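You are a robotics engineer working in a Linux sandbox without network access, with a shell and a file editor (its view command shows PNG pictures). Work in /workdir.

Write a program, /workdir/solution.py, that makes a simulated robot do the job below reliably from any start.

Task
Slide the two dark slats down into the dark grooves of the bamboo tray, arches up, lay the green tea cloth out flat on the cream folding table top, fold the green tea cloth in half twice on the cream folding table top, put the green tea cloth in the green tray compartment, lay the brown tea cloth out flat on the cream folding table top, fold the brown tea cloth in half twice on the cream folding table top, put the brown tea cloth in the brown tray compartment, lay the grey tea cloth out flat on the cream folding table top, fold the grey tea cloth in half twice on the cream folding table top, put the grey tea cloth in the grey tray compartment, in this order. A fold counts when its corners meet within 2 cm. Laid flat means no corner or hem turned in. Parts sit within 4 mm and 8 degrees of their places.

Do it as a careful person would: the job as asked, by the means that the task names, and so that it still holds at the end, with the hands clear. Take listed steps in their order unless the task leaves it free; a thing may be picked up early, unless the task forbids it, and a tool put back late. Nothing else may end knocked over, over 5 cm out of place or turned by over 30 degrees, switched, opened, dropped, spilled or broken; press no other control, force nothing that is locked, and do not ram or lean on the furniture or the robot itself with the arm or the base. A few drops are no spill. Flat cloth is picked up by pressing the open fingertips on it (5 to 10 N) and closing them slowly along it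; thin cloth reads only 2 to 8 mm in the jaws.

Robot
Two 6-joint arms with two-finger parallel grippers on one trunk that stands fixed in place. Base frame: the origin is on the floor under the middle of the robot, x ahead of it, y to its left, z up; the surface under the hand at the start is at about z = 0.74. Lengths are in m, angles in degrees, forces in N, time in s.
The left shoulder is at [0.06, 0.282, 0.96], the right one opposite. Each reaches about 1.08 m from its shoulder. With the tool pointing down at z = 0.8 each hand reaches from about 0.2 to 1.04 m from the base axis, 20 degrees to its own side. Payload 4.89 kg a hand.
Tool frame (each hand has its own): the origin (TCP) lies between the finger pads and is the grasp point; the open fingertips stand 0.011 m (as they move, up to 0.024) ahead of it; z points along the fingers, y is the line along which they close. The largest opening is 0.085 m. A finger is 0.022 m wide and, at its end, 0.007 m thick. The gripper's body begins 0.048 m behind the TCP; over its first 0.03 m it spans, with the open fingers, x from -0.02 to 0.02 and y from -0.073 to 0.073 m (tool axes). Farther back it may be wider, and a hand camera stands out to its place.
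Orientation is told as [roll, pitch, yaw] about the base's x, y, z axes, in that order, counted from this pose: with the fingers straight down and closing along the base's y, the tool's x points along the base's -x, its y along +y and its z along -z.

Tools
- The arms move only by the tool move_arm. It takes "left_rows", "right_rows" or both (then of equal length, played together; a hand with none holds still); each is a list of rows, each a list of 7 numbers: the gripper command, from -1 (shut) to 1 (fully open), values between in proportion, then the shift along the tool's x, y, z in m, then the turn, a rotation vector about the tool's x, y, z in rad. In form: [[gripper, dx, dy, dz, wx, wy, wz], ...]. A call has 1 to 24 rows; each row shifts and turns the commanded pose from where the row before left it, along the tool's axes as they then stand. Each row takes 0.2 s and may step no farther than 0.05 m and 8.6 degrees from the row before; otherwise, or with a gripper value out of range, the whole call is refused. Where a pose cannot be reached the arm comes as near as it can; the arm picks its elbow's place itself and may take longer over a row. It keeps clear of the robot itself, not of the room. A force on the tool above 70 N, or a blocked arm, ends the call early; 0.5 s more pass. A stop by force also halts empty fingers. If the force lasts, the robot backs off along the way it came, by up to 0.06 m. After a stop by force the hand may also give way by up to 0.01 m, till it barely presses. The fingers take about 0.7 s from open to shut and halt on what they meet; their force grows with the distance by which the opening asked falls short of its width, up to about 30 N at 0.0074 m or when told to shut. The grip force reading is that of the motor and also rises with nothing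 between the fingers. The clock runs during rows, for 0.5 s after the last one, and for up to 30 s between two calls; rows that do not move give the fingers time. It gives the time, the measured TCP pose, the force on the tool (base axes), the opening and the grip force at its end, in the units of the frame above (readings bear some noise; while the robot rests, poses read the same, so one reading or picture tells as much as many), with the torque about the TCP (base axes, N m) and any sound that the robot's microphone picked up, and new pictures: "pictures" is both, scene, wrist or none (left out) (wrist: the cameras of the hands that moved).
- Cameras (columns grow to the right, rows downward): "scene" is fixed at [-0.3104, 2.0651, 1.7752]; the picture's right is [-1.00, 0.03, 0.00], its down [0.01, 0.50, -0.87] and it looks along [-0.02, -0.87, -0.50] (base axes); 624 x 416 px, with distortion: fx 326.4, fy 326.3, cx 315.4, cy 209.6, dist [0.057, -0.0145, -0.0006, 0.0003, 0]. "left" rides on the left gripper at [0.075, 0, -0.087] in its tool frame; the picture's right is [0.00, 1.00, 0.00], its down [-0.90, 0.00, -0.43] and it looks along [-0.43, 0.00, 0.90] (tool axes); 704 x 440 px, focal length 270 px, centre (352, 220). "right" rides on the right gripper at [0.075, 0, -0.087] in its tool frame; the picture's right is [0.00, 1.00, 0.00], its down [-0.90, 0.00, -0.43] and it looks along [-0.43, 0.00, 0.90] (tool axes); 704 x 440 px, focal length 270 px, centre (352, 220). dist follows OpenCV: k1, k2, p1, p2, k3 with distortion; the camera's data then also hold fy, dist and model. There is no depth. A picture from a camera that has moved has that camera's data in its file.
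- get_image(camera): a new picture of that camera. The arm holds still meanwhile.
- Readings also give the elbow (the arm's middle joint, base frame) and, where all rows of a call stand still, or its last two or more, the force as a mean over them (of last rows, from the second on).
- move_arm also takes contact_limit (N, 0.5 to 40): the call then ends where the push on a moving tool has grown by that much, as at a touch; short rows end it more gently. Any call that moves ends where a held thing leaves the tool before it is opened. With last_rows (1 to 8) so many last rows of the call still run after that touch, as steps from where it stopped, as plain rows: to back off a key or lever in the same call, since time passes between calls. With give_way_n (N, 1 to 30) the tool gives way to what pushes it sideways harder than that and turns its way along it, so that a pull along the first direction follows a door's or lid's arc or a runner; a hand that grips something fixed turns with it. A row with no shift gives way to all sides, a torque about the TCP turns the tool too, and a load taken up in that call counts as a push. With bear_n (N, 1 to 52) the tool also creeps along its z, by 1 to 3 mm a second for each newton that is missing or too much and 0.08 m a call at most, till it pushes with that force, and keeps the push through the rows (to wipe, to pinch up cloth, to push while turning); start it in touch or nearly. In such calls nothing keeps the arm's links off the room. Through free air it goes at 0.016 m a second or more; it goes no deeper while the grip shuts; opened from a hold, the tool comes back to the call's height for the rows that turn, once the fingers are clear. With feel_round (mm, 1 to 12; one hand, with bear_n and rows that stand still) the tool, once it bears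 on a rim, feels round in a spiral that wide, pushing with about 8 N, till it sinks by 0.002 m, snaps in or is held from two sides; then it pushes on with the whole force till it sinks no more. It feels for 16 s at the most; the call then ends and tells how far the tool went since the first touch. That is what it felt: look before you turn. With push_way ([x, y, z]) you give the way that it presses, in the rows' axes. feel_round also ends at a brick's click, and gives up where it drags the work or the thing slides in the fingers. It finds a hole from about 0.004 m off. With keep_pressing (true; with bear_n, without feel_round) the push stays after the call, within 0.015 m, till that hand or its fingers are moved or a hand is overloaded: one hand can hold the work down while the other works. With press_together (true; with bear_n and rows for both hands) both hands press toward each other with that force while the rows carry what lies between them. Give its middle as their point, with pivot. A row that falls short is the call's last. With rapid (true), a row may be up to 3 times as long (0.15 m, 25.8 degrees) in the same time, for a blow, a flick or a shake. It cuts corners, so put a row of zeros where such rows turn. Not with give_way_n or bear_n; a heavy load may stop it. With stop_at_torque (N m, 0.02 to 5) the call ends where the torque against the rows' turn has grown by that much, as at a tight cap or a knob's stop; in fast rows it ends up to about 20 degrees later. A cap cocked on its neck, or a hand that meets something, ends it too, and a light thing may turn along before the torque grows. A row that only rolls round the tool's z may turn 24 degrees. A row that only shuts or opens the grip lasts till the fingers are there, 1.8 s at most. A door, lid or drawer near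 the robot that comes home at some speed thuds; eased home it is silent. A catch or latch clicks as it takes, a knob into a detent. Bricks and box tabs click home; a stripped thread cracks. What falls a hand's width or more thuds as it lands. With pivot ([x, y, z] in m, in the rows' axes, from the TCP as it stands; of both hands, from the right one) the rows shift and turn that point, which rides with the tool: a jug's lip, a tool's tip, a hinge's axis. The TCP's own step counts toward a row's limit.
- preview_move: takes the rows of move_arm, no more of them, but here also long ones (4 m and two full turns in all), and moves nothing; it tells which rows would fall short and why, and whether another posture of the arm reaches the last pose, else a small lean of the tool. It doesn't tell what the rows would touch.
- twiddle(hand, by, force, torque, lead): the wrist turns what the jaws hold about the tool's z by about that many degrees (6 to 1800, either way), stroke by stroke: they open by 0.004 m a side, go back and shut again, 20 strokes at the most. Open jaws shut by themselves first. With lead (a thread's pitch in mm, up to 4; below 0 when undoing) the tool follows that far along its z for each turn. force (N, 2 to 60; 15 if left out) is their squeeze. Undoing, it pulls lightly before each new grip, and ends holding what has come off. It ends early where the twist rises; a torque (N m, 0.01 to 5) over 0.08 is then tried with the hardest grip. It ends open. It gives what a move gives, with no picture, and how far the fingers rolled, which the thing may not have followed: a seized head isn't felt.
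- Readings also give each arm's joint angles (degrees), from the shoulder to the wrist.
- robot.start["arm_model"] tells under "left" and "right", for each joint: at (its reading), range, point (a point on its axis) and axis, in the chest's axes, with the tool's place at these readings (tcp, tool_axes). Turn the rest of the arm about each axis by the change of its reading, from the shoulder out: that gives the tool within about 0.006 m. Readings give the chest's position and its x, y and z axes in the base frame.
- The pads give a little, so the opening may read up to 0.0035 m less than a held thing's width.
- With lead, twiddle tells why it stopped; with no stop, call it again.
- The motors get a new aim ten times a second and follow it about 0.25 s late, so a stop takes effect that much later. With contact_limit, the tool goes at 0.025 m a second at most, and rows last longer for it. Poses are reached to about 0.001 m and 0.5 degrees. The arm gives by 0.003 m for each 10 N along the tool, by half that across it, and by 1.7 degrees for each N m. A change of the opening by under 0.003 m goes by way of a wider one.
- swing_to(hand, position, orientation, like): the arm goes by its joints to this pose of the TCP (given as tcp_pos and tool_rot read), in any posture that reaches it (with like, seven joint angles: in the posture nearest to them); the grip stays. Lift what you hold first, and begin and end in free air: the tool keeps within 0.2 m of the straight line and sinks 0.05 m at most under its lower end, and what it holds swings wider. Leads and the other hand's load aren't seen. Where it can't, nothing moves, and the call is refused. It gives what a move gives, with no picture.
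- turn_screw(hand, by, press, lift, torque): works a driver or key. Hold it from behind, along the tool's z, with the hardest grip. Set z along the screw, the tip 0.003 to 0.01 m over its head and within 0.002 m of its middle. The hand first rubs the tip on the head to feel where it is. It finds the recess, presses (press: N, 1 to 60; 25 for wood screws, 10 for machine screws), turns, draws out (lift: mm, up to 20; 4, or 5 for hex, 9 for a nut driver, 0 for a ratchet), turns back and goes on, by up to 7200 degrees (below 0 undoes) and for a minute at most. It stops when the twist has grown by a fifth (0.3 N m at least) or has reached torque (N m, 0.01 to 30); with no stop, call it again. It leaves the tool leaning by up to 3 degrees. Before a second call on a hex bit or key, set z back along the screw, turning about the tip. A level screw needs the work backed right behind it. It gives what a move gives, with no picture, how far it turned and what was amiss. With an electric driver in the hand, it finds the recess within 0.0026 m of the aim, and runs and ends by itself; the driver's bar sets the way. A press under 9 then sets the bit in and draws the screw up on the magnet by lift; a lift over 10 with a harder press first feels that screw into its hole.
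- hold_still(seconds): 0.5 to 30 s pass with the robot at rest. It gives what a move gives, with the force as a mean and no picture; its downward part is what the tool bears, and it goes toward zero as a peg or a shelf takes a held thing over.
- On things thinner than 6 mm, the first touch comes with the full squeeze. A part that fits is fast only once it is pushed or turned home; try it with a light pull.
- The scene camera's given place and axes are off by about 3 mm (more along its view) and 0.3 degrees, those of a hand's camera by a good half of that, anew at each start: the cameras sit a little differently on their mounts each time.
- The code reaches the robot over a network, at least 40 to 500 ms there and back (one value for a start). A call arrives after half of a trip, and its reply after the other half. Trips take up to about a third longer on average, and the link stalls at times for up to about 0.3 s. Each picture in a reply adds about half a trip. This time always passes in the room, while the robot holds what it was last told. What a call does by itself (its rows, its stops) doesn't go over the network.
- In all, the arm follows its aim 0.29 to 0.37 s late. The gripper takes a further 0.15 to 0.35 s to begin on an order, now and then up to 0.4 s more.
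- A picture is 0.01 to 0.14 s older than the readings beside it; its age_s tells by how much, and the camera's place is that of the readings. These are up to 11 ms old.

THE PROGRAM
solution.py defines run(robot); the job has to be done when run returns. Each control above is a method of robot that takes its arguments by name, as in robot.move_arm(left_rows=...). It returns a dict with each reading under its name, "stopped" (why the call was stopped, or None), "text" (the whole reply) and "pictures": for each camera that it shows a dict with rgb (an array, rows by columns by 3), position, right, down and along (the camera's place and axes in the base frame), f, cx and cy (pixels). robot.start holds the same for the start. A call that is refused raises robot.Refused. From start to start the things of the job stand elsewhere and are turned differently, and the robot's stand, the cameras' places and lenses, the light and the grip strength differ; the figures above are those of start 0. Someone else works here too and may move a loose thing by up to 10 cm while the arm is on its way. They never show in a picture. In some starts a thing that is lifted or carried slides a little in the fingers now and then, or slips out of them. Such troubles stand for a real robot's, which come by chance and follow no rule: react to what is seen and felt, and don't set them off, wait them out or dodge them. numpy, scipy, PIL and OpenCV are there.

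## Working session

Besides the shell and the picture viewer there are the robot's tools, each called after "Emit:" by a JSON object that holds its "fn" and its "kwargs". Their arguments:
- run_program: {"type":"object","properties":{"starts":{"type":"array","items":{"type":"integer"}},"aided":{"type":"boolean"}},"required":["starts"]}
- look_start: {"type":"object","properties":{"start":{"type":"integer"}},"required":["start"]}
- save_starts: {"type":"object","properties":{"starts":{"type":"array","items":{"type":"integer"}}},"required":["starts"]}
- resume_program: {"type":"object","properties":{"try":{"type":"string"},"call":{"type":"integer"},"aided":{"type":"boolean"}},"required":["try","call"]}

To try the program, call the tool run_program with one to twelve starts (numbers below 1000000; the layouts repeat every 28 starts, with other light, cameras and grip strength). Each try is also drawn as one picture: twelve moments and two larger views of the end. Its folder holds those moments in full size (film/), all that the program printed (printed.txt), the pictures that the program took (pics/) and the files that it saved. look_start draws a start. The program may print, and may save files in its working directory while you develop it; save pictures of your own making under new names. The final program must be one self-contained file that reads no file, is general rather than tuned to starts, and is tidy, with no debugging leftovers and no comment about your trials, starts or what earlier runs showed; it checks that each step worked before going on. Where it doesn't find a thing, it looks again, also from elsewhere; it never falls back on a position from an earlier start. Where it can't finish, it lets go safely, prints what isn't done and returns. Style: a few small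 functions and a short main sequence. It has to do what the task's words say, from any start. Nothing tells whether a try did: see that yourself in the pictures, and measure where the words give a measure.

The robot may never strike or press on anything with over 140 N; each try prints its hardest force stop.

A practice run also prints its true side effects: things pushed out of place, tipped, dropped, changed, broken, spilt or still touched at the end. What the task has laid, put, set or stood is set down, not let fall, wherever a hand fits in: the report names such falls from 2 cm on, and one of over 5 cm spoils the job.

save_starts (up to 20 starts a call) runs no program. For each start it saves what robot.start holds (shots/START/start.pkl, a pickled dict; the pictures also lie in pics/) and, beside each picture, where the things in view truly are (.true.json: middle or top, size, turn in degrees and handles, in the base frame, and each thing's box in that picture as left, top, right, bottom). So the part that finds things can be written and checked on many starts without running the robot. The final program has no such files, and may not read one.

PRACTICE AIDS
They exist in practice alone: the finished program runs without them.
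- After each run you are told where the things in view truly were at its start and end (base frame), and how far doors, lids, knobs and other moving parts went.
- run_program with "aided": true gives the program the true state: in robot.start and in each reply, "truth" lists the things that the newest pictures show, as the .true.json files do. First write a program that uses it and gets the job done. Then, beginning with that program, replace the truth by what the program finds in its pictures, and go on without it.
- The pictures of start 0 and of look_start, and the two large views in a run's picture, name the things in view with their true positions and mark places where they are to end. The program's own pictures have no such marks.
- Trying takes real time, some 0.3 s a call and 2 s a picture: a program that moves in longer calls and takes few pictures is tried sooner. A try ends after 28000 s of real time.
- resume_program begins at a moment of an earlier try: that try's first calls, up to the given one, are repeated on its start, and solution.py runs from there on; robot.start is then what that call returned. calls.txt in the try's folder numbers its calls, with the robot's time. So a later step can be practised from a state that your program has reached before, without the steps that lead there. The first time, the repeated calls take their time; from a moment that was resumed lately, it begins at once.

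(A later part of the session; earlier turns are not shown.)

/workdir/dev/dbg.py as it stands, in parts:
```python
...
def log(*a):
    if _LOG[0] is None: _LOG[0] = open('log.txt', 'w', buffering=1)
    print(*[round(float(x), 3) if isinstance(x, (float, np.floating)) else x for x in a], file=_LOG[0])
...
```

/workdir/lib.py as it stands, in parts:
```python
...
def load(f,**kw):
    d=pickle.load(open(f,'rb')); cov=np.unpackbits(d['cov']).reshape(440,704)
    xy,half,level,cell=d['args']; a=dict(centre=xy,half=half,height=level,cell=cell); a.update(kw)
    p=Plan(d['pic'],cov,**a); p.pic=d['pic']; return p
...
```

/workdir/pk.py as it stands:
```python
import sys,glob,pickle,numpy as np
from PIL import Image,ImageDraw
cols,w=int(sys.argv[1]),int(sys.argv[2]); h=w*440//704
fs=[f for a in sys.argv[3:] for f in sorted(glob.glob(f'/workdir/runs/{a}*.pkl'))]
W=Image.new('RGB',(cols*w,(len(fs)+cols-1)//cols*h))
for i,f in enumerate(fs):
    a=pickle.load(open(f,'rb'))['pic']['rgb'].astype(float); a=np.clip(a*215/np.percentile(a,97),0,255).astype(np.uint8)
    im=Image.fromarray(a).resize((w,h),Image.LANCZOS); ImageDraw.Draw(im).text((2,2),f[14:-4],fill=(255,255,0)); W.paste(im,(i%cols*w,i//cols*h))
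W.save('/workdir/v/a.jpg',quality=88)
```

View /workdir/runs/019_start213/film.png

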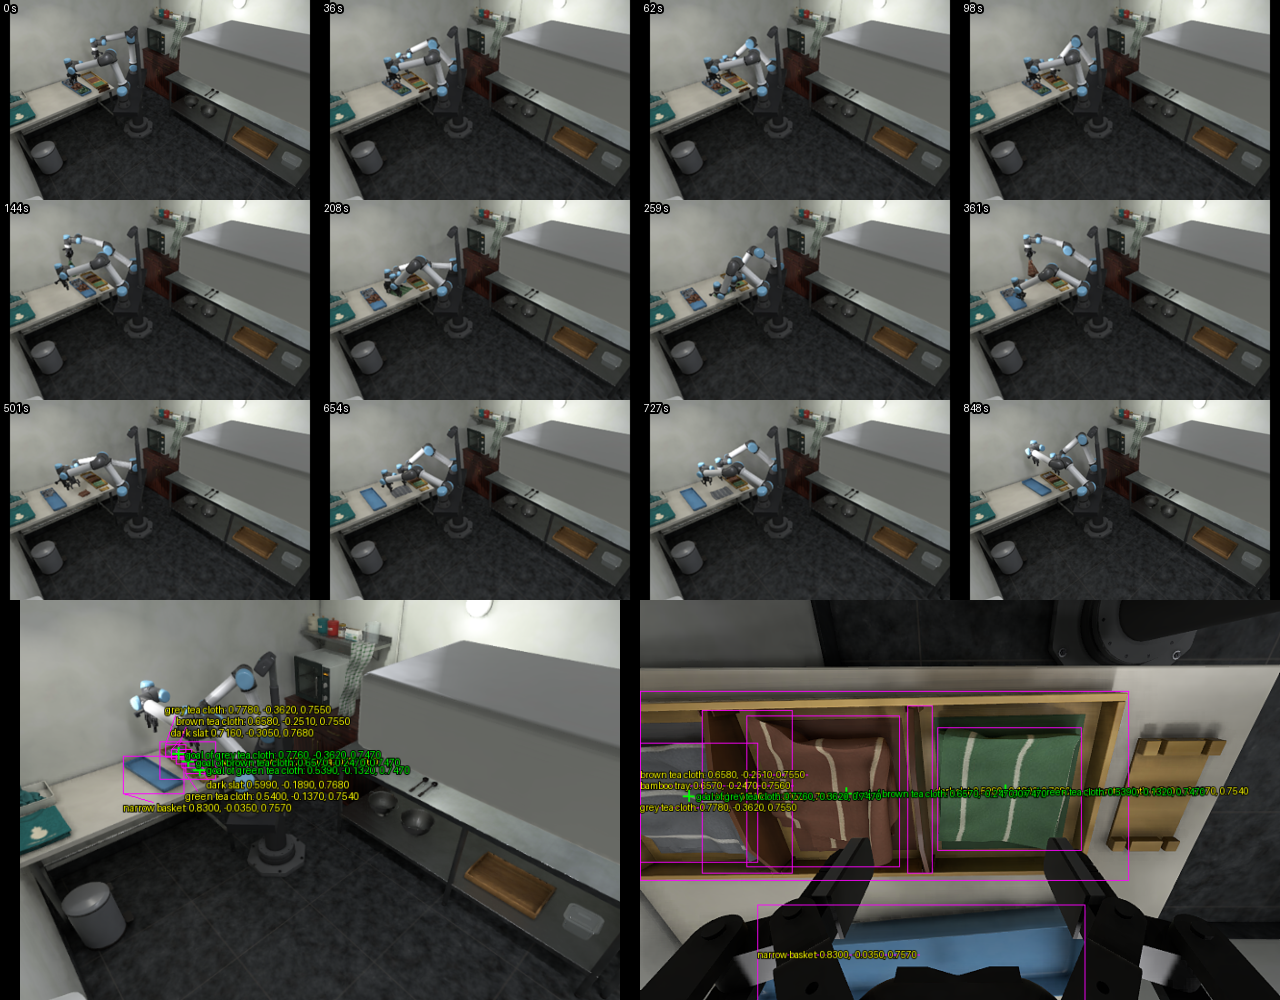

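```bash
cd /workdir; cat > lst.py <<'E'
import re,glob,sys
def events(run):
    "list of dicts with flat, strip, square, side, tray picture names"
    out=[]
    for d in sorted(glob.glob(f'/workdir/runs/{run}_start*')):
        last=None; cur=None
        for l in open(d+'/log.txt'):
            m=re.match(r'(k\d+)_left area',l); n=d.split('/')[-1]
            if m: last=f'{n}/{m[1]}'
            if l.startswith('FLAT'): cur={'flat':last}; out.append(cur)
            if l.startswith('rect?') and cur is not None: cur['square' if 'strip' in cur else 'strip']=last
            m=re.match(r'(k\d+)_side',l)
            if m: cur['side']=f'{n}/{m[1]}'
            m=re.match(r'(k\d+)_right intray',l)
            if m: cur['tray']=f'{n}/{m[1]}'
    return out
if __name__=='__main__':
    E=events(sys.argv[1]); a,b=int(sys.argv[2]),int(sys.argv[3])
    print(' '.join(e[k] for e in E[a:b] for k in sys.argv[4:] if k in e))
E
python3 zoom.py v/a.jpg 6 0.1 320 $(python3 lst.py 019 0 24 square)
```

```text
(no output)
```

View /workdir/v/a.jpg

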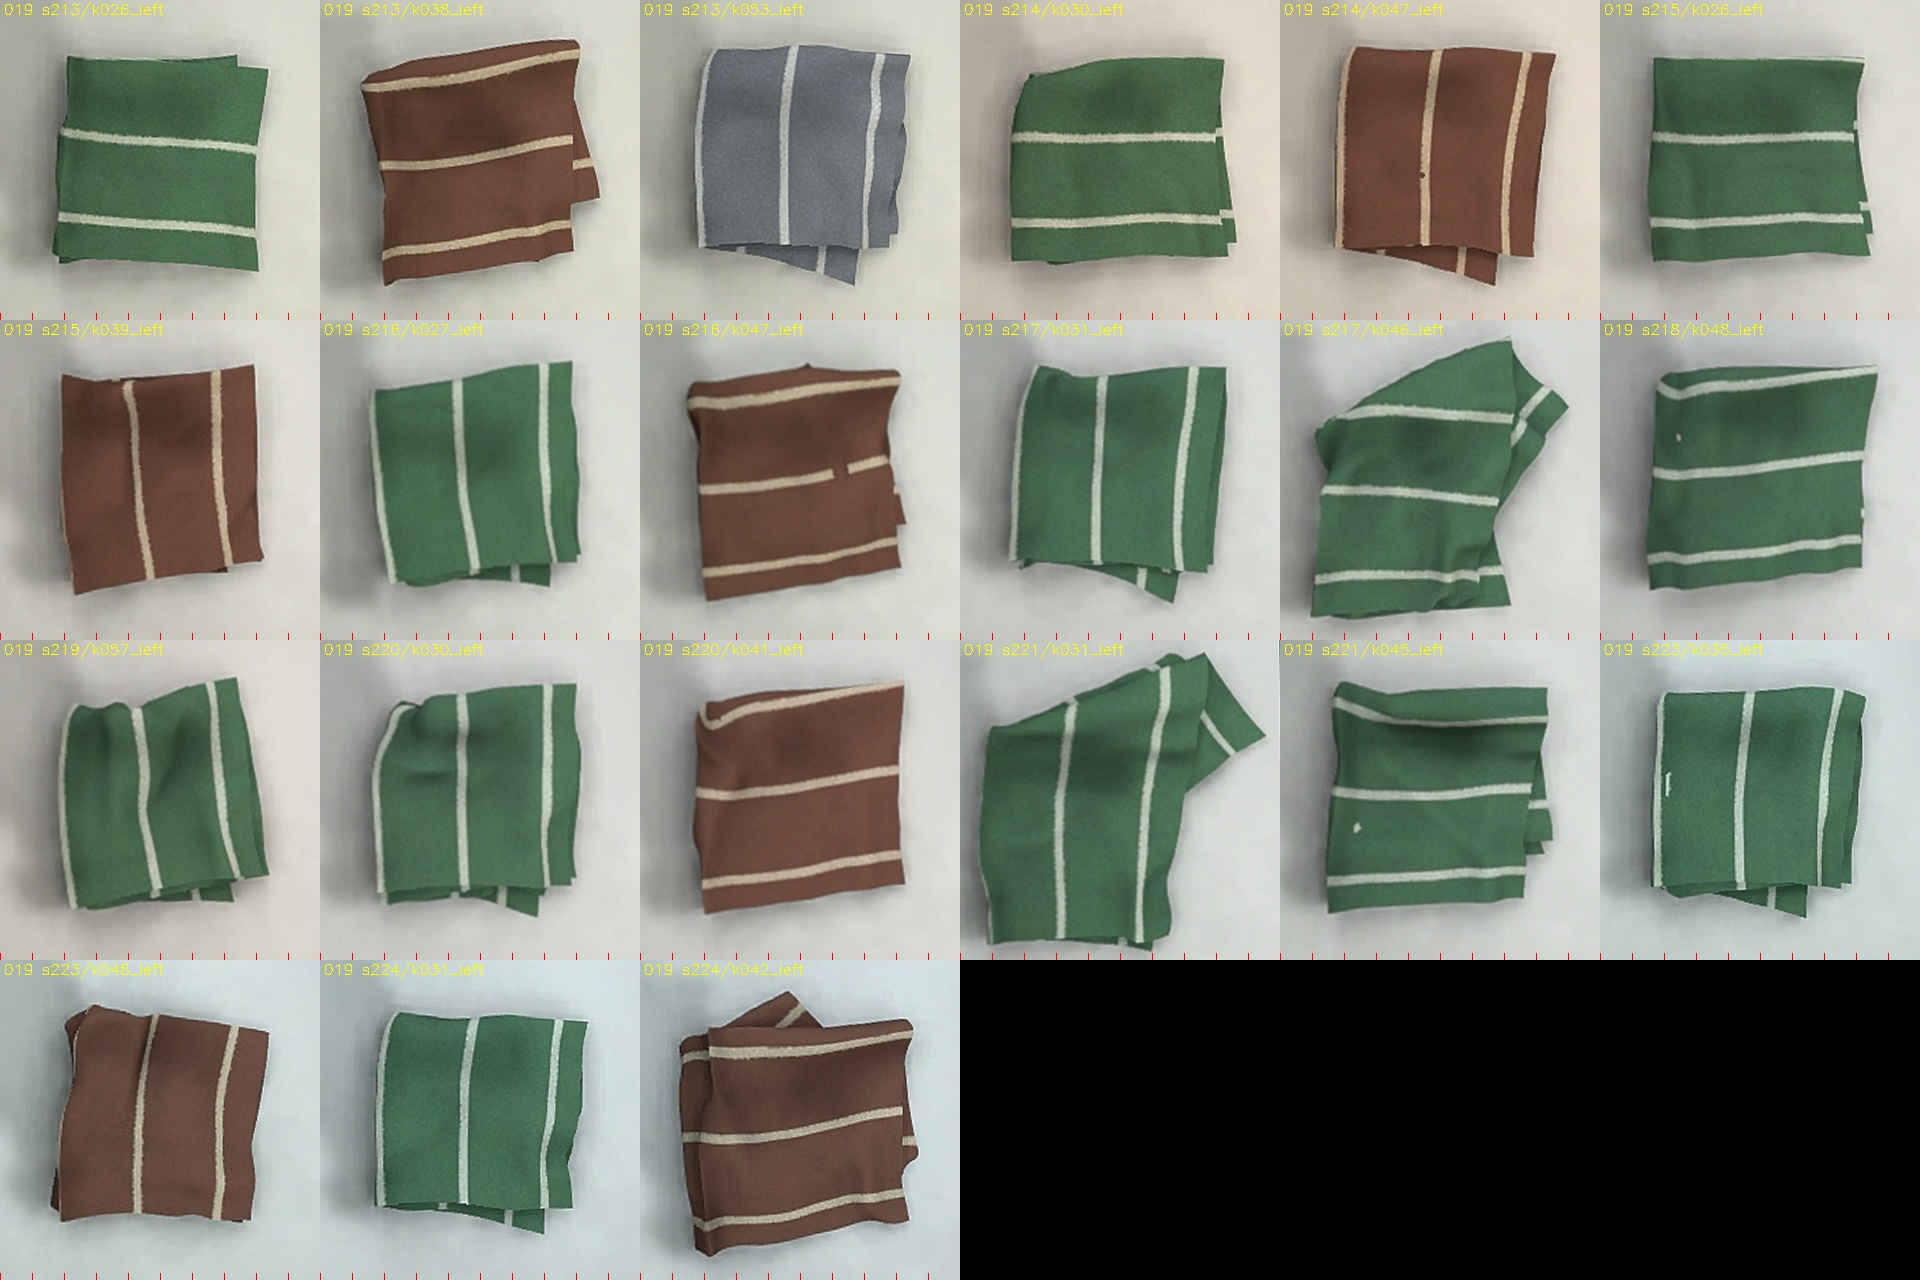

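```bash
cd /workdir; python3 zoom.py v/b.jpg 5 0.15 380 $(python3 lst.py 019 0 24 strip); python3 - <<'E'
import cv2,numpy as np
im=cv2.imread('/workdir/v/b.jpg'); rows=[im[k*380:(k+1)*380] for k in range(im.shape[0]//380)]
cv2.imwrite('/workdir/v/a.jpg',np.vstack([np.vstack([r[:18],r[85:295]]) for r in rows]))
E
python3 - <<'E'
import sys,pickle,numpy as np,cv2
sys.path.insert(0,'/workdir'); import lst
ims=[]
for e in lst.events('019'):
    if 'side' in e:
        a=pickle.load(open(f"/workdir/runs/{e['side']}_side.pkl",'rb'))['pic']['rgb'].astype(float); a=np.clip(a*215/np.percentile(a,97),0,255).astype(np.uint8)[...,::-1]
        a=cv2.resize(np.ascontiguousarray(a[100:290,170:550]),None,fx=1.25,fy=1.25,interpolation=cv2.INTER_CUBIC); cv2.putText(a,e['square'][9:],(3,14),0,0.5,(0,255,255),1); ims.append(a)
while len(ims)%4: ims.append(ims[0]*0)
cv2.imwrite('/workdir/v/b.jpg',np.vstack([np.hstack(ims[i:i+4]) for i in range(0,len(ims),4)]))
E
```

```text
(no output)
```

View /workdir/v/a.jpg

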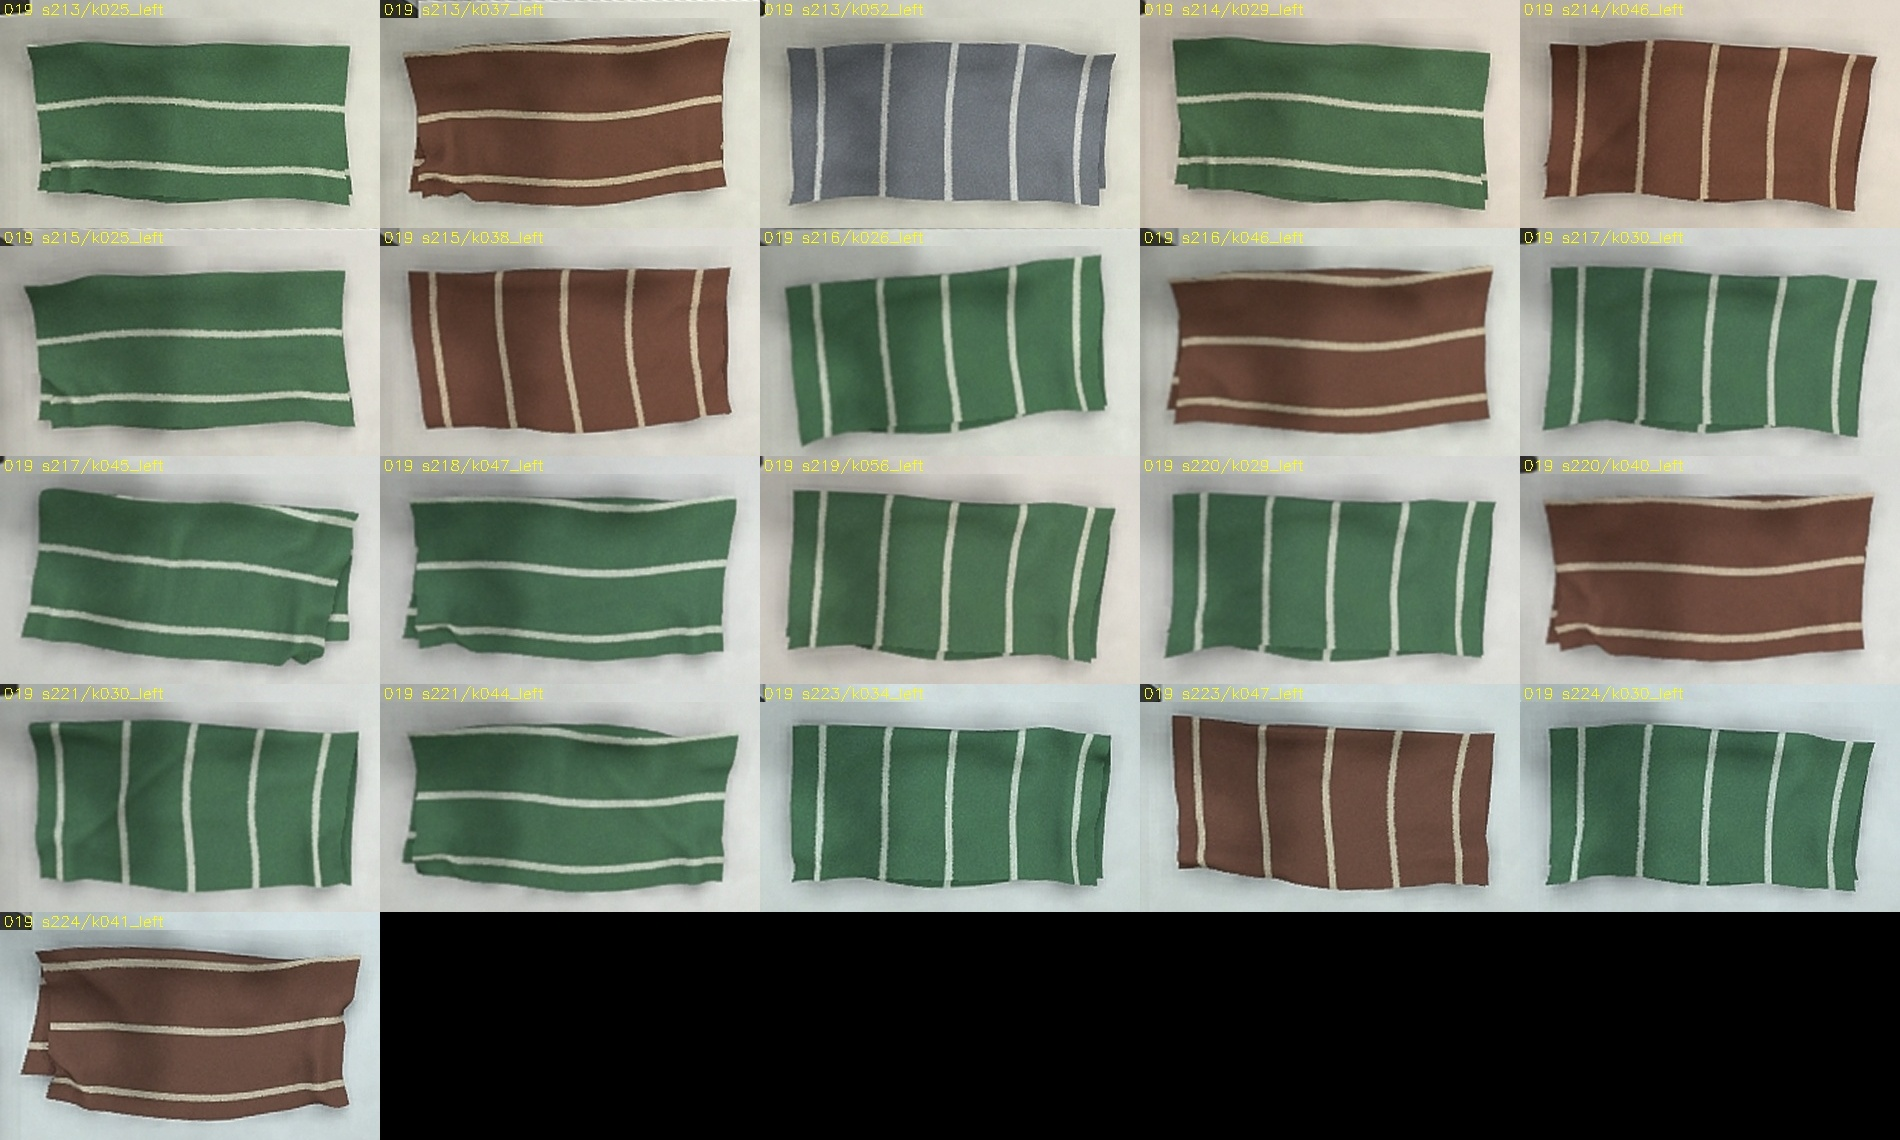

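View /workdir/v/b.jpg

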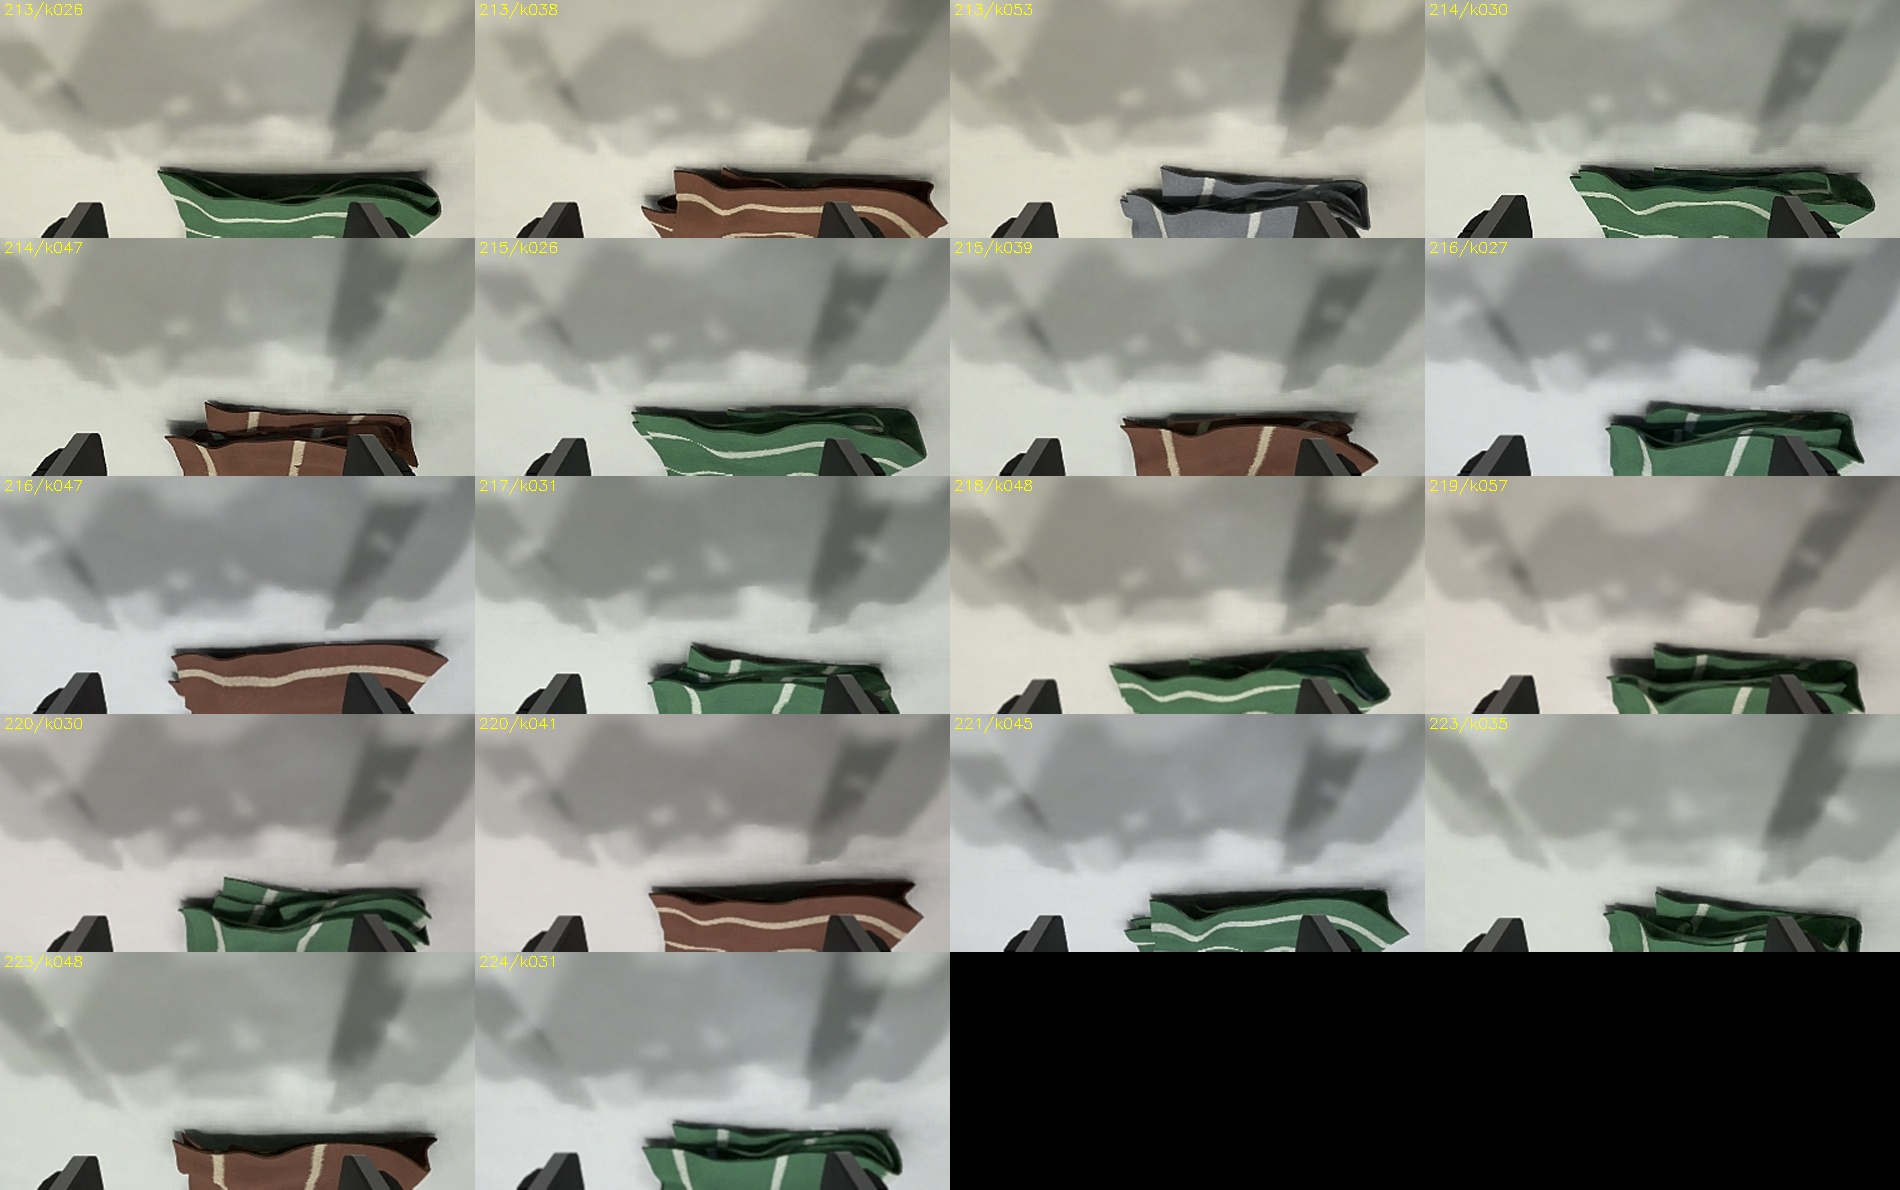

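```bash
cd /workdir; python3 zoom.py v/a.jpg 6 0.1 320 $(python3 lst.py 019 0 24 tray); python3 - <<'E'
import sys; sys.path.insert(0,'/workdir'); import lst
for e in lst.events('019'): print(e.get('square','')[9:],e.get('tray','')[9:],end=' ; ')
E
```

```text
213/k026 213/k028 ; 213/k038 213/k040 ; 213/k053 213/k059 ; 214/k030 214/k032 ; 214/k047 214/k049 ; 215/k026 215/k028 ; 215/k039 215/k041 ; 216/k027 216/k029 ; 216/k047 216/k049 ; 217/k031 217/k033 ; 217/k046  ; 218/k048 218/k050 ; 219/k057 219/k059 ; 220/k030 220/k032 ; 220/k041 220/k043 ; 221/k031  ; 221/k045 221/k047 ; 223/k035 223/k037 ; 223/k048 223/k050 ; 224/k031 224/k033 ; 224/k042  ; 
```

View /workdir/v/a.jpg

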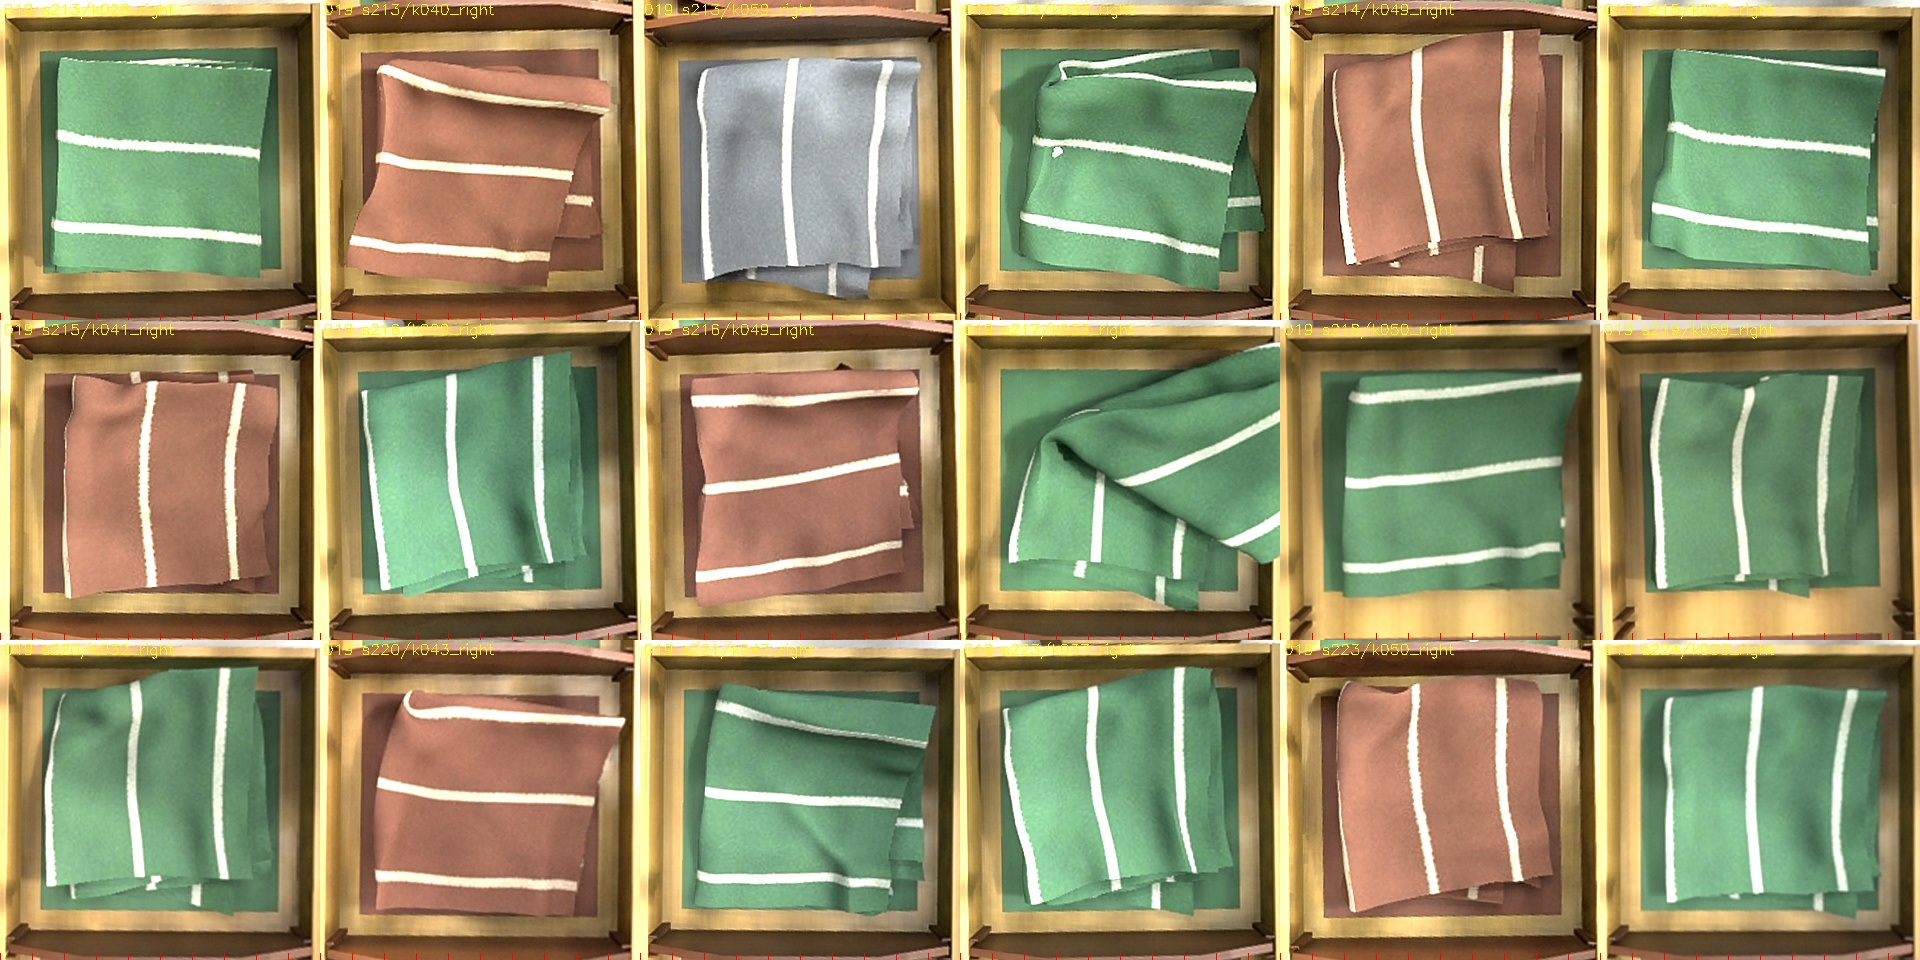

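```bash
cd /workdir; python3 - <<'E'
import sys,pickle,numpy as np,cv2
sys.path.insert(0,'/workdir'); import lst
ims=[]
for e in lst.events('019'):
    if 'side' in e and e['square'][9:] in ('213/k026','213/k053','214/k030','214/k047','215/k026','215/k039','216/k027','219/k057','220/k030','218/k048'):
        a=pickle.load(open(f"/workdir/runs/{e['side']}_side.pkl",'rb'))['pic']['rgb'].astype(float); a=np.clip((a/np.percentile(a,97))**0.5*255,0,255).astype(np.uint8)[...,::-1]
        a=cv2.resize(np.ascontiguousarray(a[215:300,280:555]),None,fx=3.4,fy=3.4,interpolation=cv2.INTER_CUBIC); cv2.putText(a,e['square'][9:],(3,14),0,0.5,(0,0,255),1); ims.append(a)
cv2.imwrite('/workdir/v/a.jpg',np.vstack([np.hstack(ims[i:i+2]) for i in range(0,len(ims),2)]))
E
```

```text
(no output)
```

View /workdir/v/a.jpg

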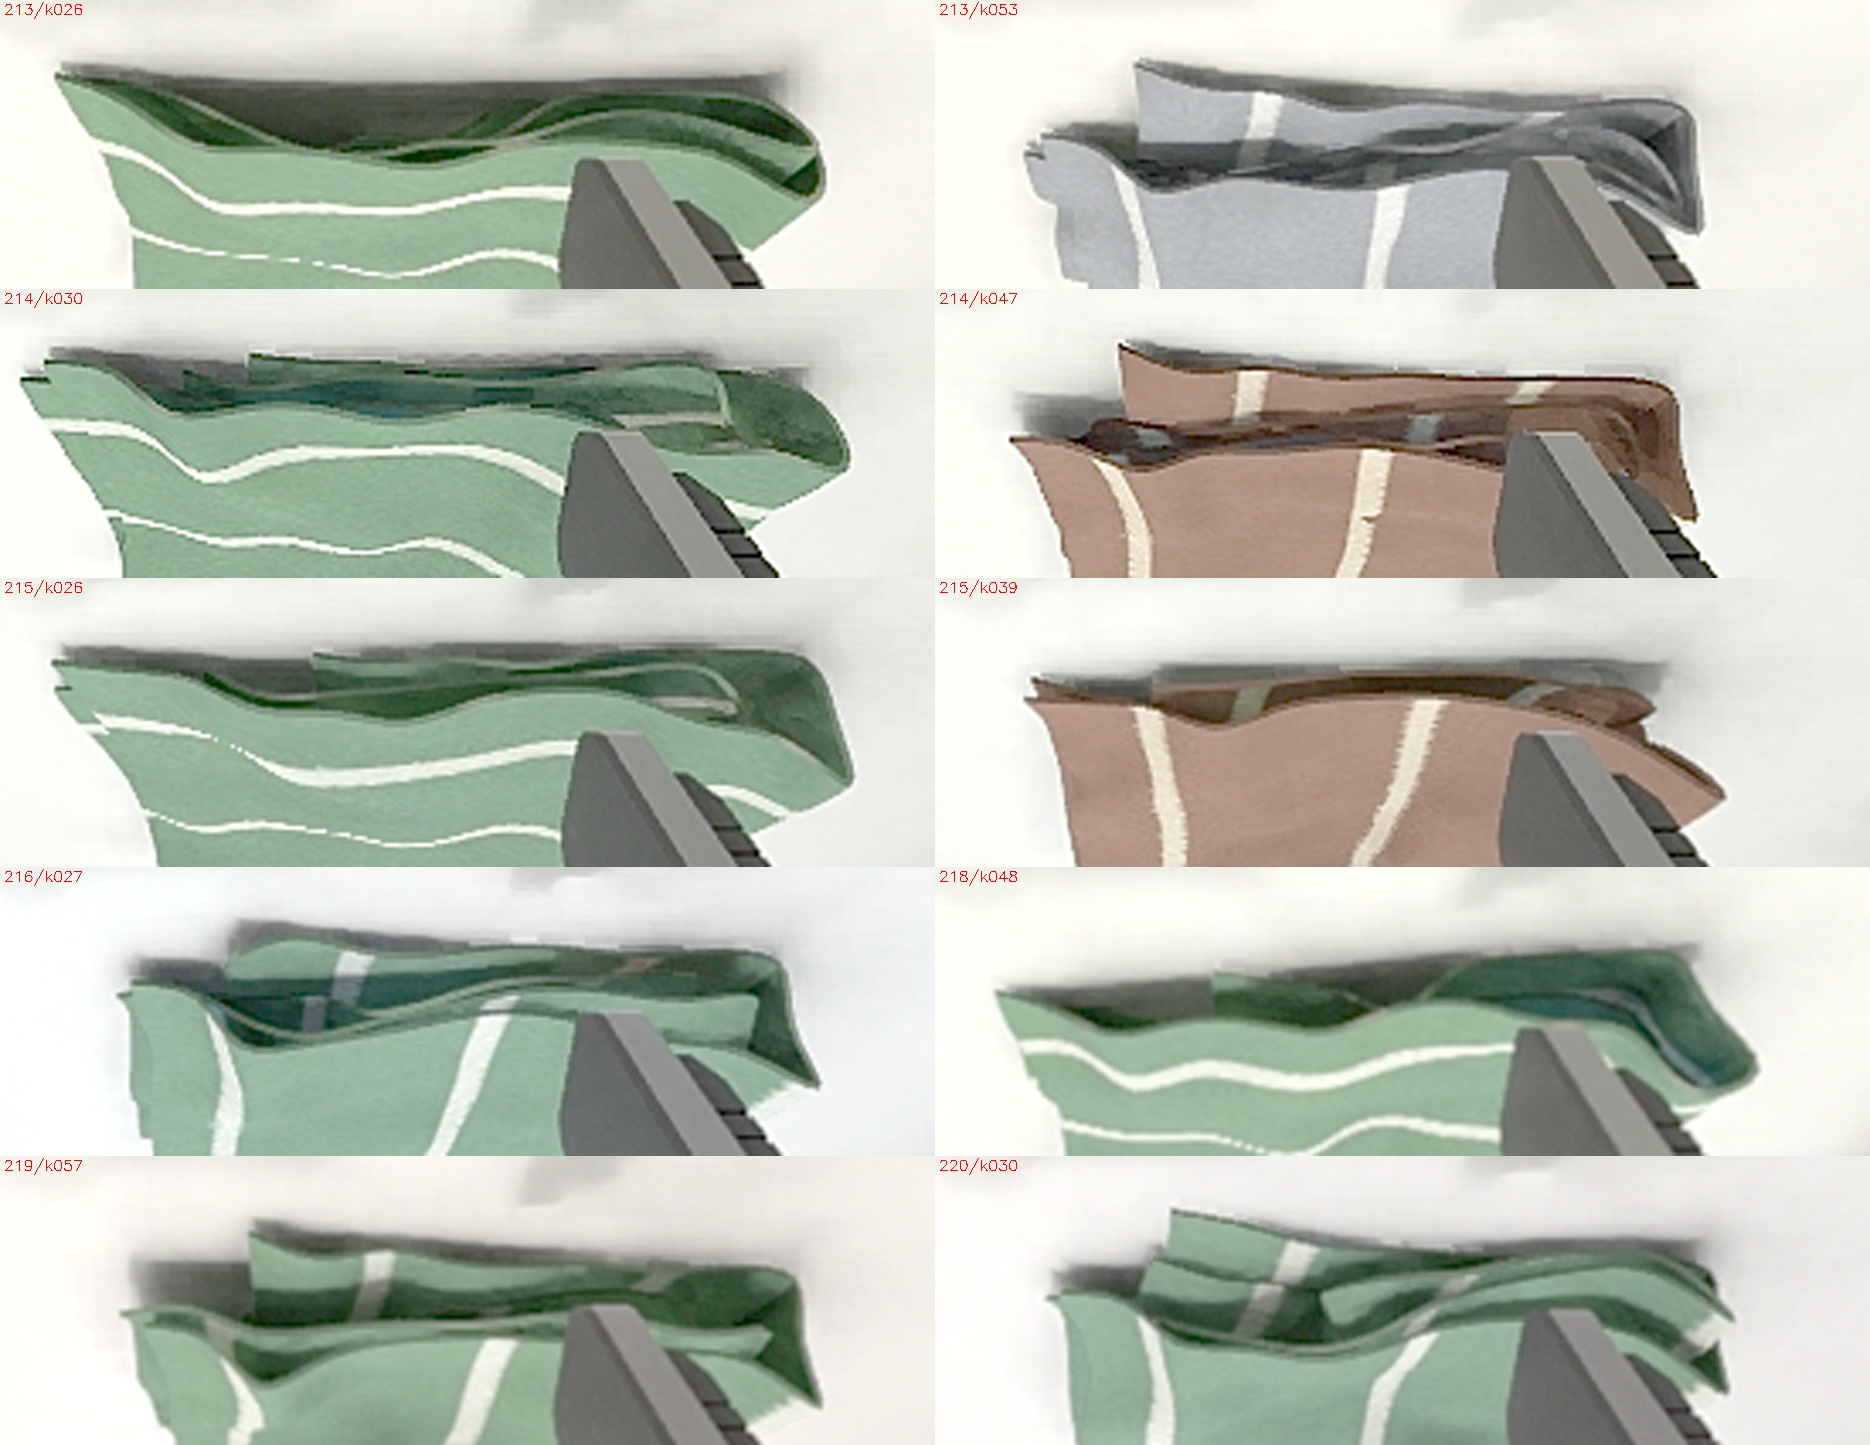

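```bash
cd /workdir
for s in 218 219; do echo == $s; awk '/ basket /{exit} {print}' runs/019_start$s/log.txt | grep -v ' tray [12]' | grep -E -v '^  #' | cut -c1-170; done; for s in 213 214 215 216 217 220 221 222 223 224; do echo $s $(grep -E 'SEATED|DROPPED' runs/019_start$s/log.txt | tr '\n' ' ') $(grep -c STOP runs/019_start$s/log.txt) $(grep -c ROOM runs/019_start$s/log.txt); done
```

```text
== 218
SCOOP 0.2 Tue Dec 22 01:47:27 2026
k004_right slat [(array([ 10.541, 269.591]), 45, array([167.581,   7.924]))]
skew 5057 1.302
DROPPED
k008_right slat [(array([  5.456, 289.279]), 49, array([176.327,  57.515]))]
k012_right slat [(array([  4.728, 312.975]), 49, array([176.769,  57.085]))]
k015_right slat [(array([  3.71 , 317.036]), -123, array([179.789,  73.489]))]
k018_right slat [(array([  7.178, 311.212]), -118, array([180.154,  73.809]))]
k021_right slat [(array([ 11.073, 306.502]), -114, array([180.864,  74.796]))]
k024_right slat [(array([ 16.365, 296.515]), -110, array([182.758,  84.578]))]
k027_right slat [(array([ 18.406, 291.112]), -113, array([183.785,  81.701]))]
k030_right slat [(array([ 19.149, 286.008]), -115, array([184.586,  80.962]))]
SLATFAIL
== 219
SCOOP 0.5 Tue Dec 22 01:48:43 2026
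k004_right slat [(array([ 12.436, 311.057]), 45, array([165.463,   7.42 ]))]
skew 4855 -0.398
DROPPED
k008_right slat [(array([  1.83 , 280.239]), -135, array([158.716,  37.653]))]
k012_right slat [(array([  1.243, 303.217]), -135, array([158.722,  37.188]))]
k015_right slat [(array([ 13.14 , 373.989]), 45, array([165.816,   6.644]))]
pushed 0.03 [-2.2 -1.2  7.9] [ 0.055 -0.072]
SEATED 117.4
k019_right slat [(array([  2.713, 302.192]), -135, array([158.069,  37.115]))]
k022_right slat [(array([  2.554, 302.663]), -135, array([158.431,  37.338]))]
k025_right slat [(array([  2.61 , 300.761]), -135, array([158.061,  37.591]))]
k028_right slat [(array([  2.557, 300.646]), -135, array([157.755,  37.291]))]
k031_right slat [(array([  1.929, 299.354]), -135, array([157.836,  37.501]))]
k034_right slat [(array([  1.993, 297.357]), -135, array([157.335,  37.966]))]
k037_right slat [(array([  2.747, 295.907]), -135, array([150.977,  38.195]))]
k040_right slat [(array([  2.695, 295.756]), -135, array([150.968,  38.184]))]
k043_right slat [(array([  2.5  , 293.482]), -135, array([150.618,  38.526]))]
SLATFAIL
213 DROPPED SEATED 69.6 SEATED 106.1 9 5
214 DROPPED SEATED 126.1 SEATED 161.7 9 7
215 DROPPED SEATED 77.6 SEATED 116.3 5 0
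216 DROPPED SEATED 73.7 SEATED 111.0 10 14
217 DROPPED SEATED 80.9 SEATED 124.0 9 13
220 DROPPED SEATED 101.5 SEATED 146.1 7 6
221 DROPPED SEATED 63.4 SEATED 99.1 10 5
222 SEATED 43.9 DROPPED SEATED 105.2 17 1
223 SEATED 47.9 DROPPED SEATED 215.5 11 4
224 SEATED 42.1 DROPPED SEATED 169.8 13 0
```

```bash
cd /workdir; python3 pk.py 4 480 '019_start218/k00[5-9]' '019_start218/k01[0-3]' '019_start219/k00[5-9]' '019_start219/k01[0-9]'
```

```text
(no output)
```

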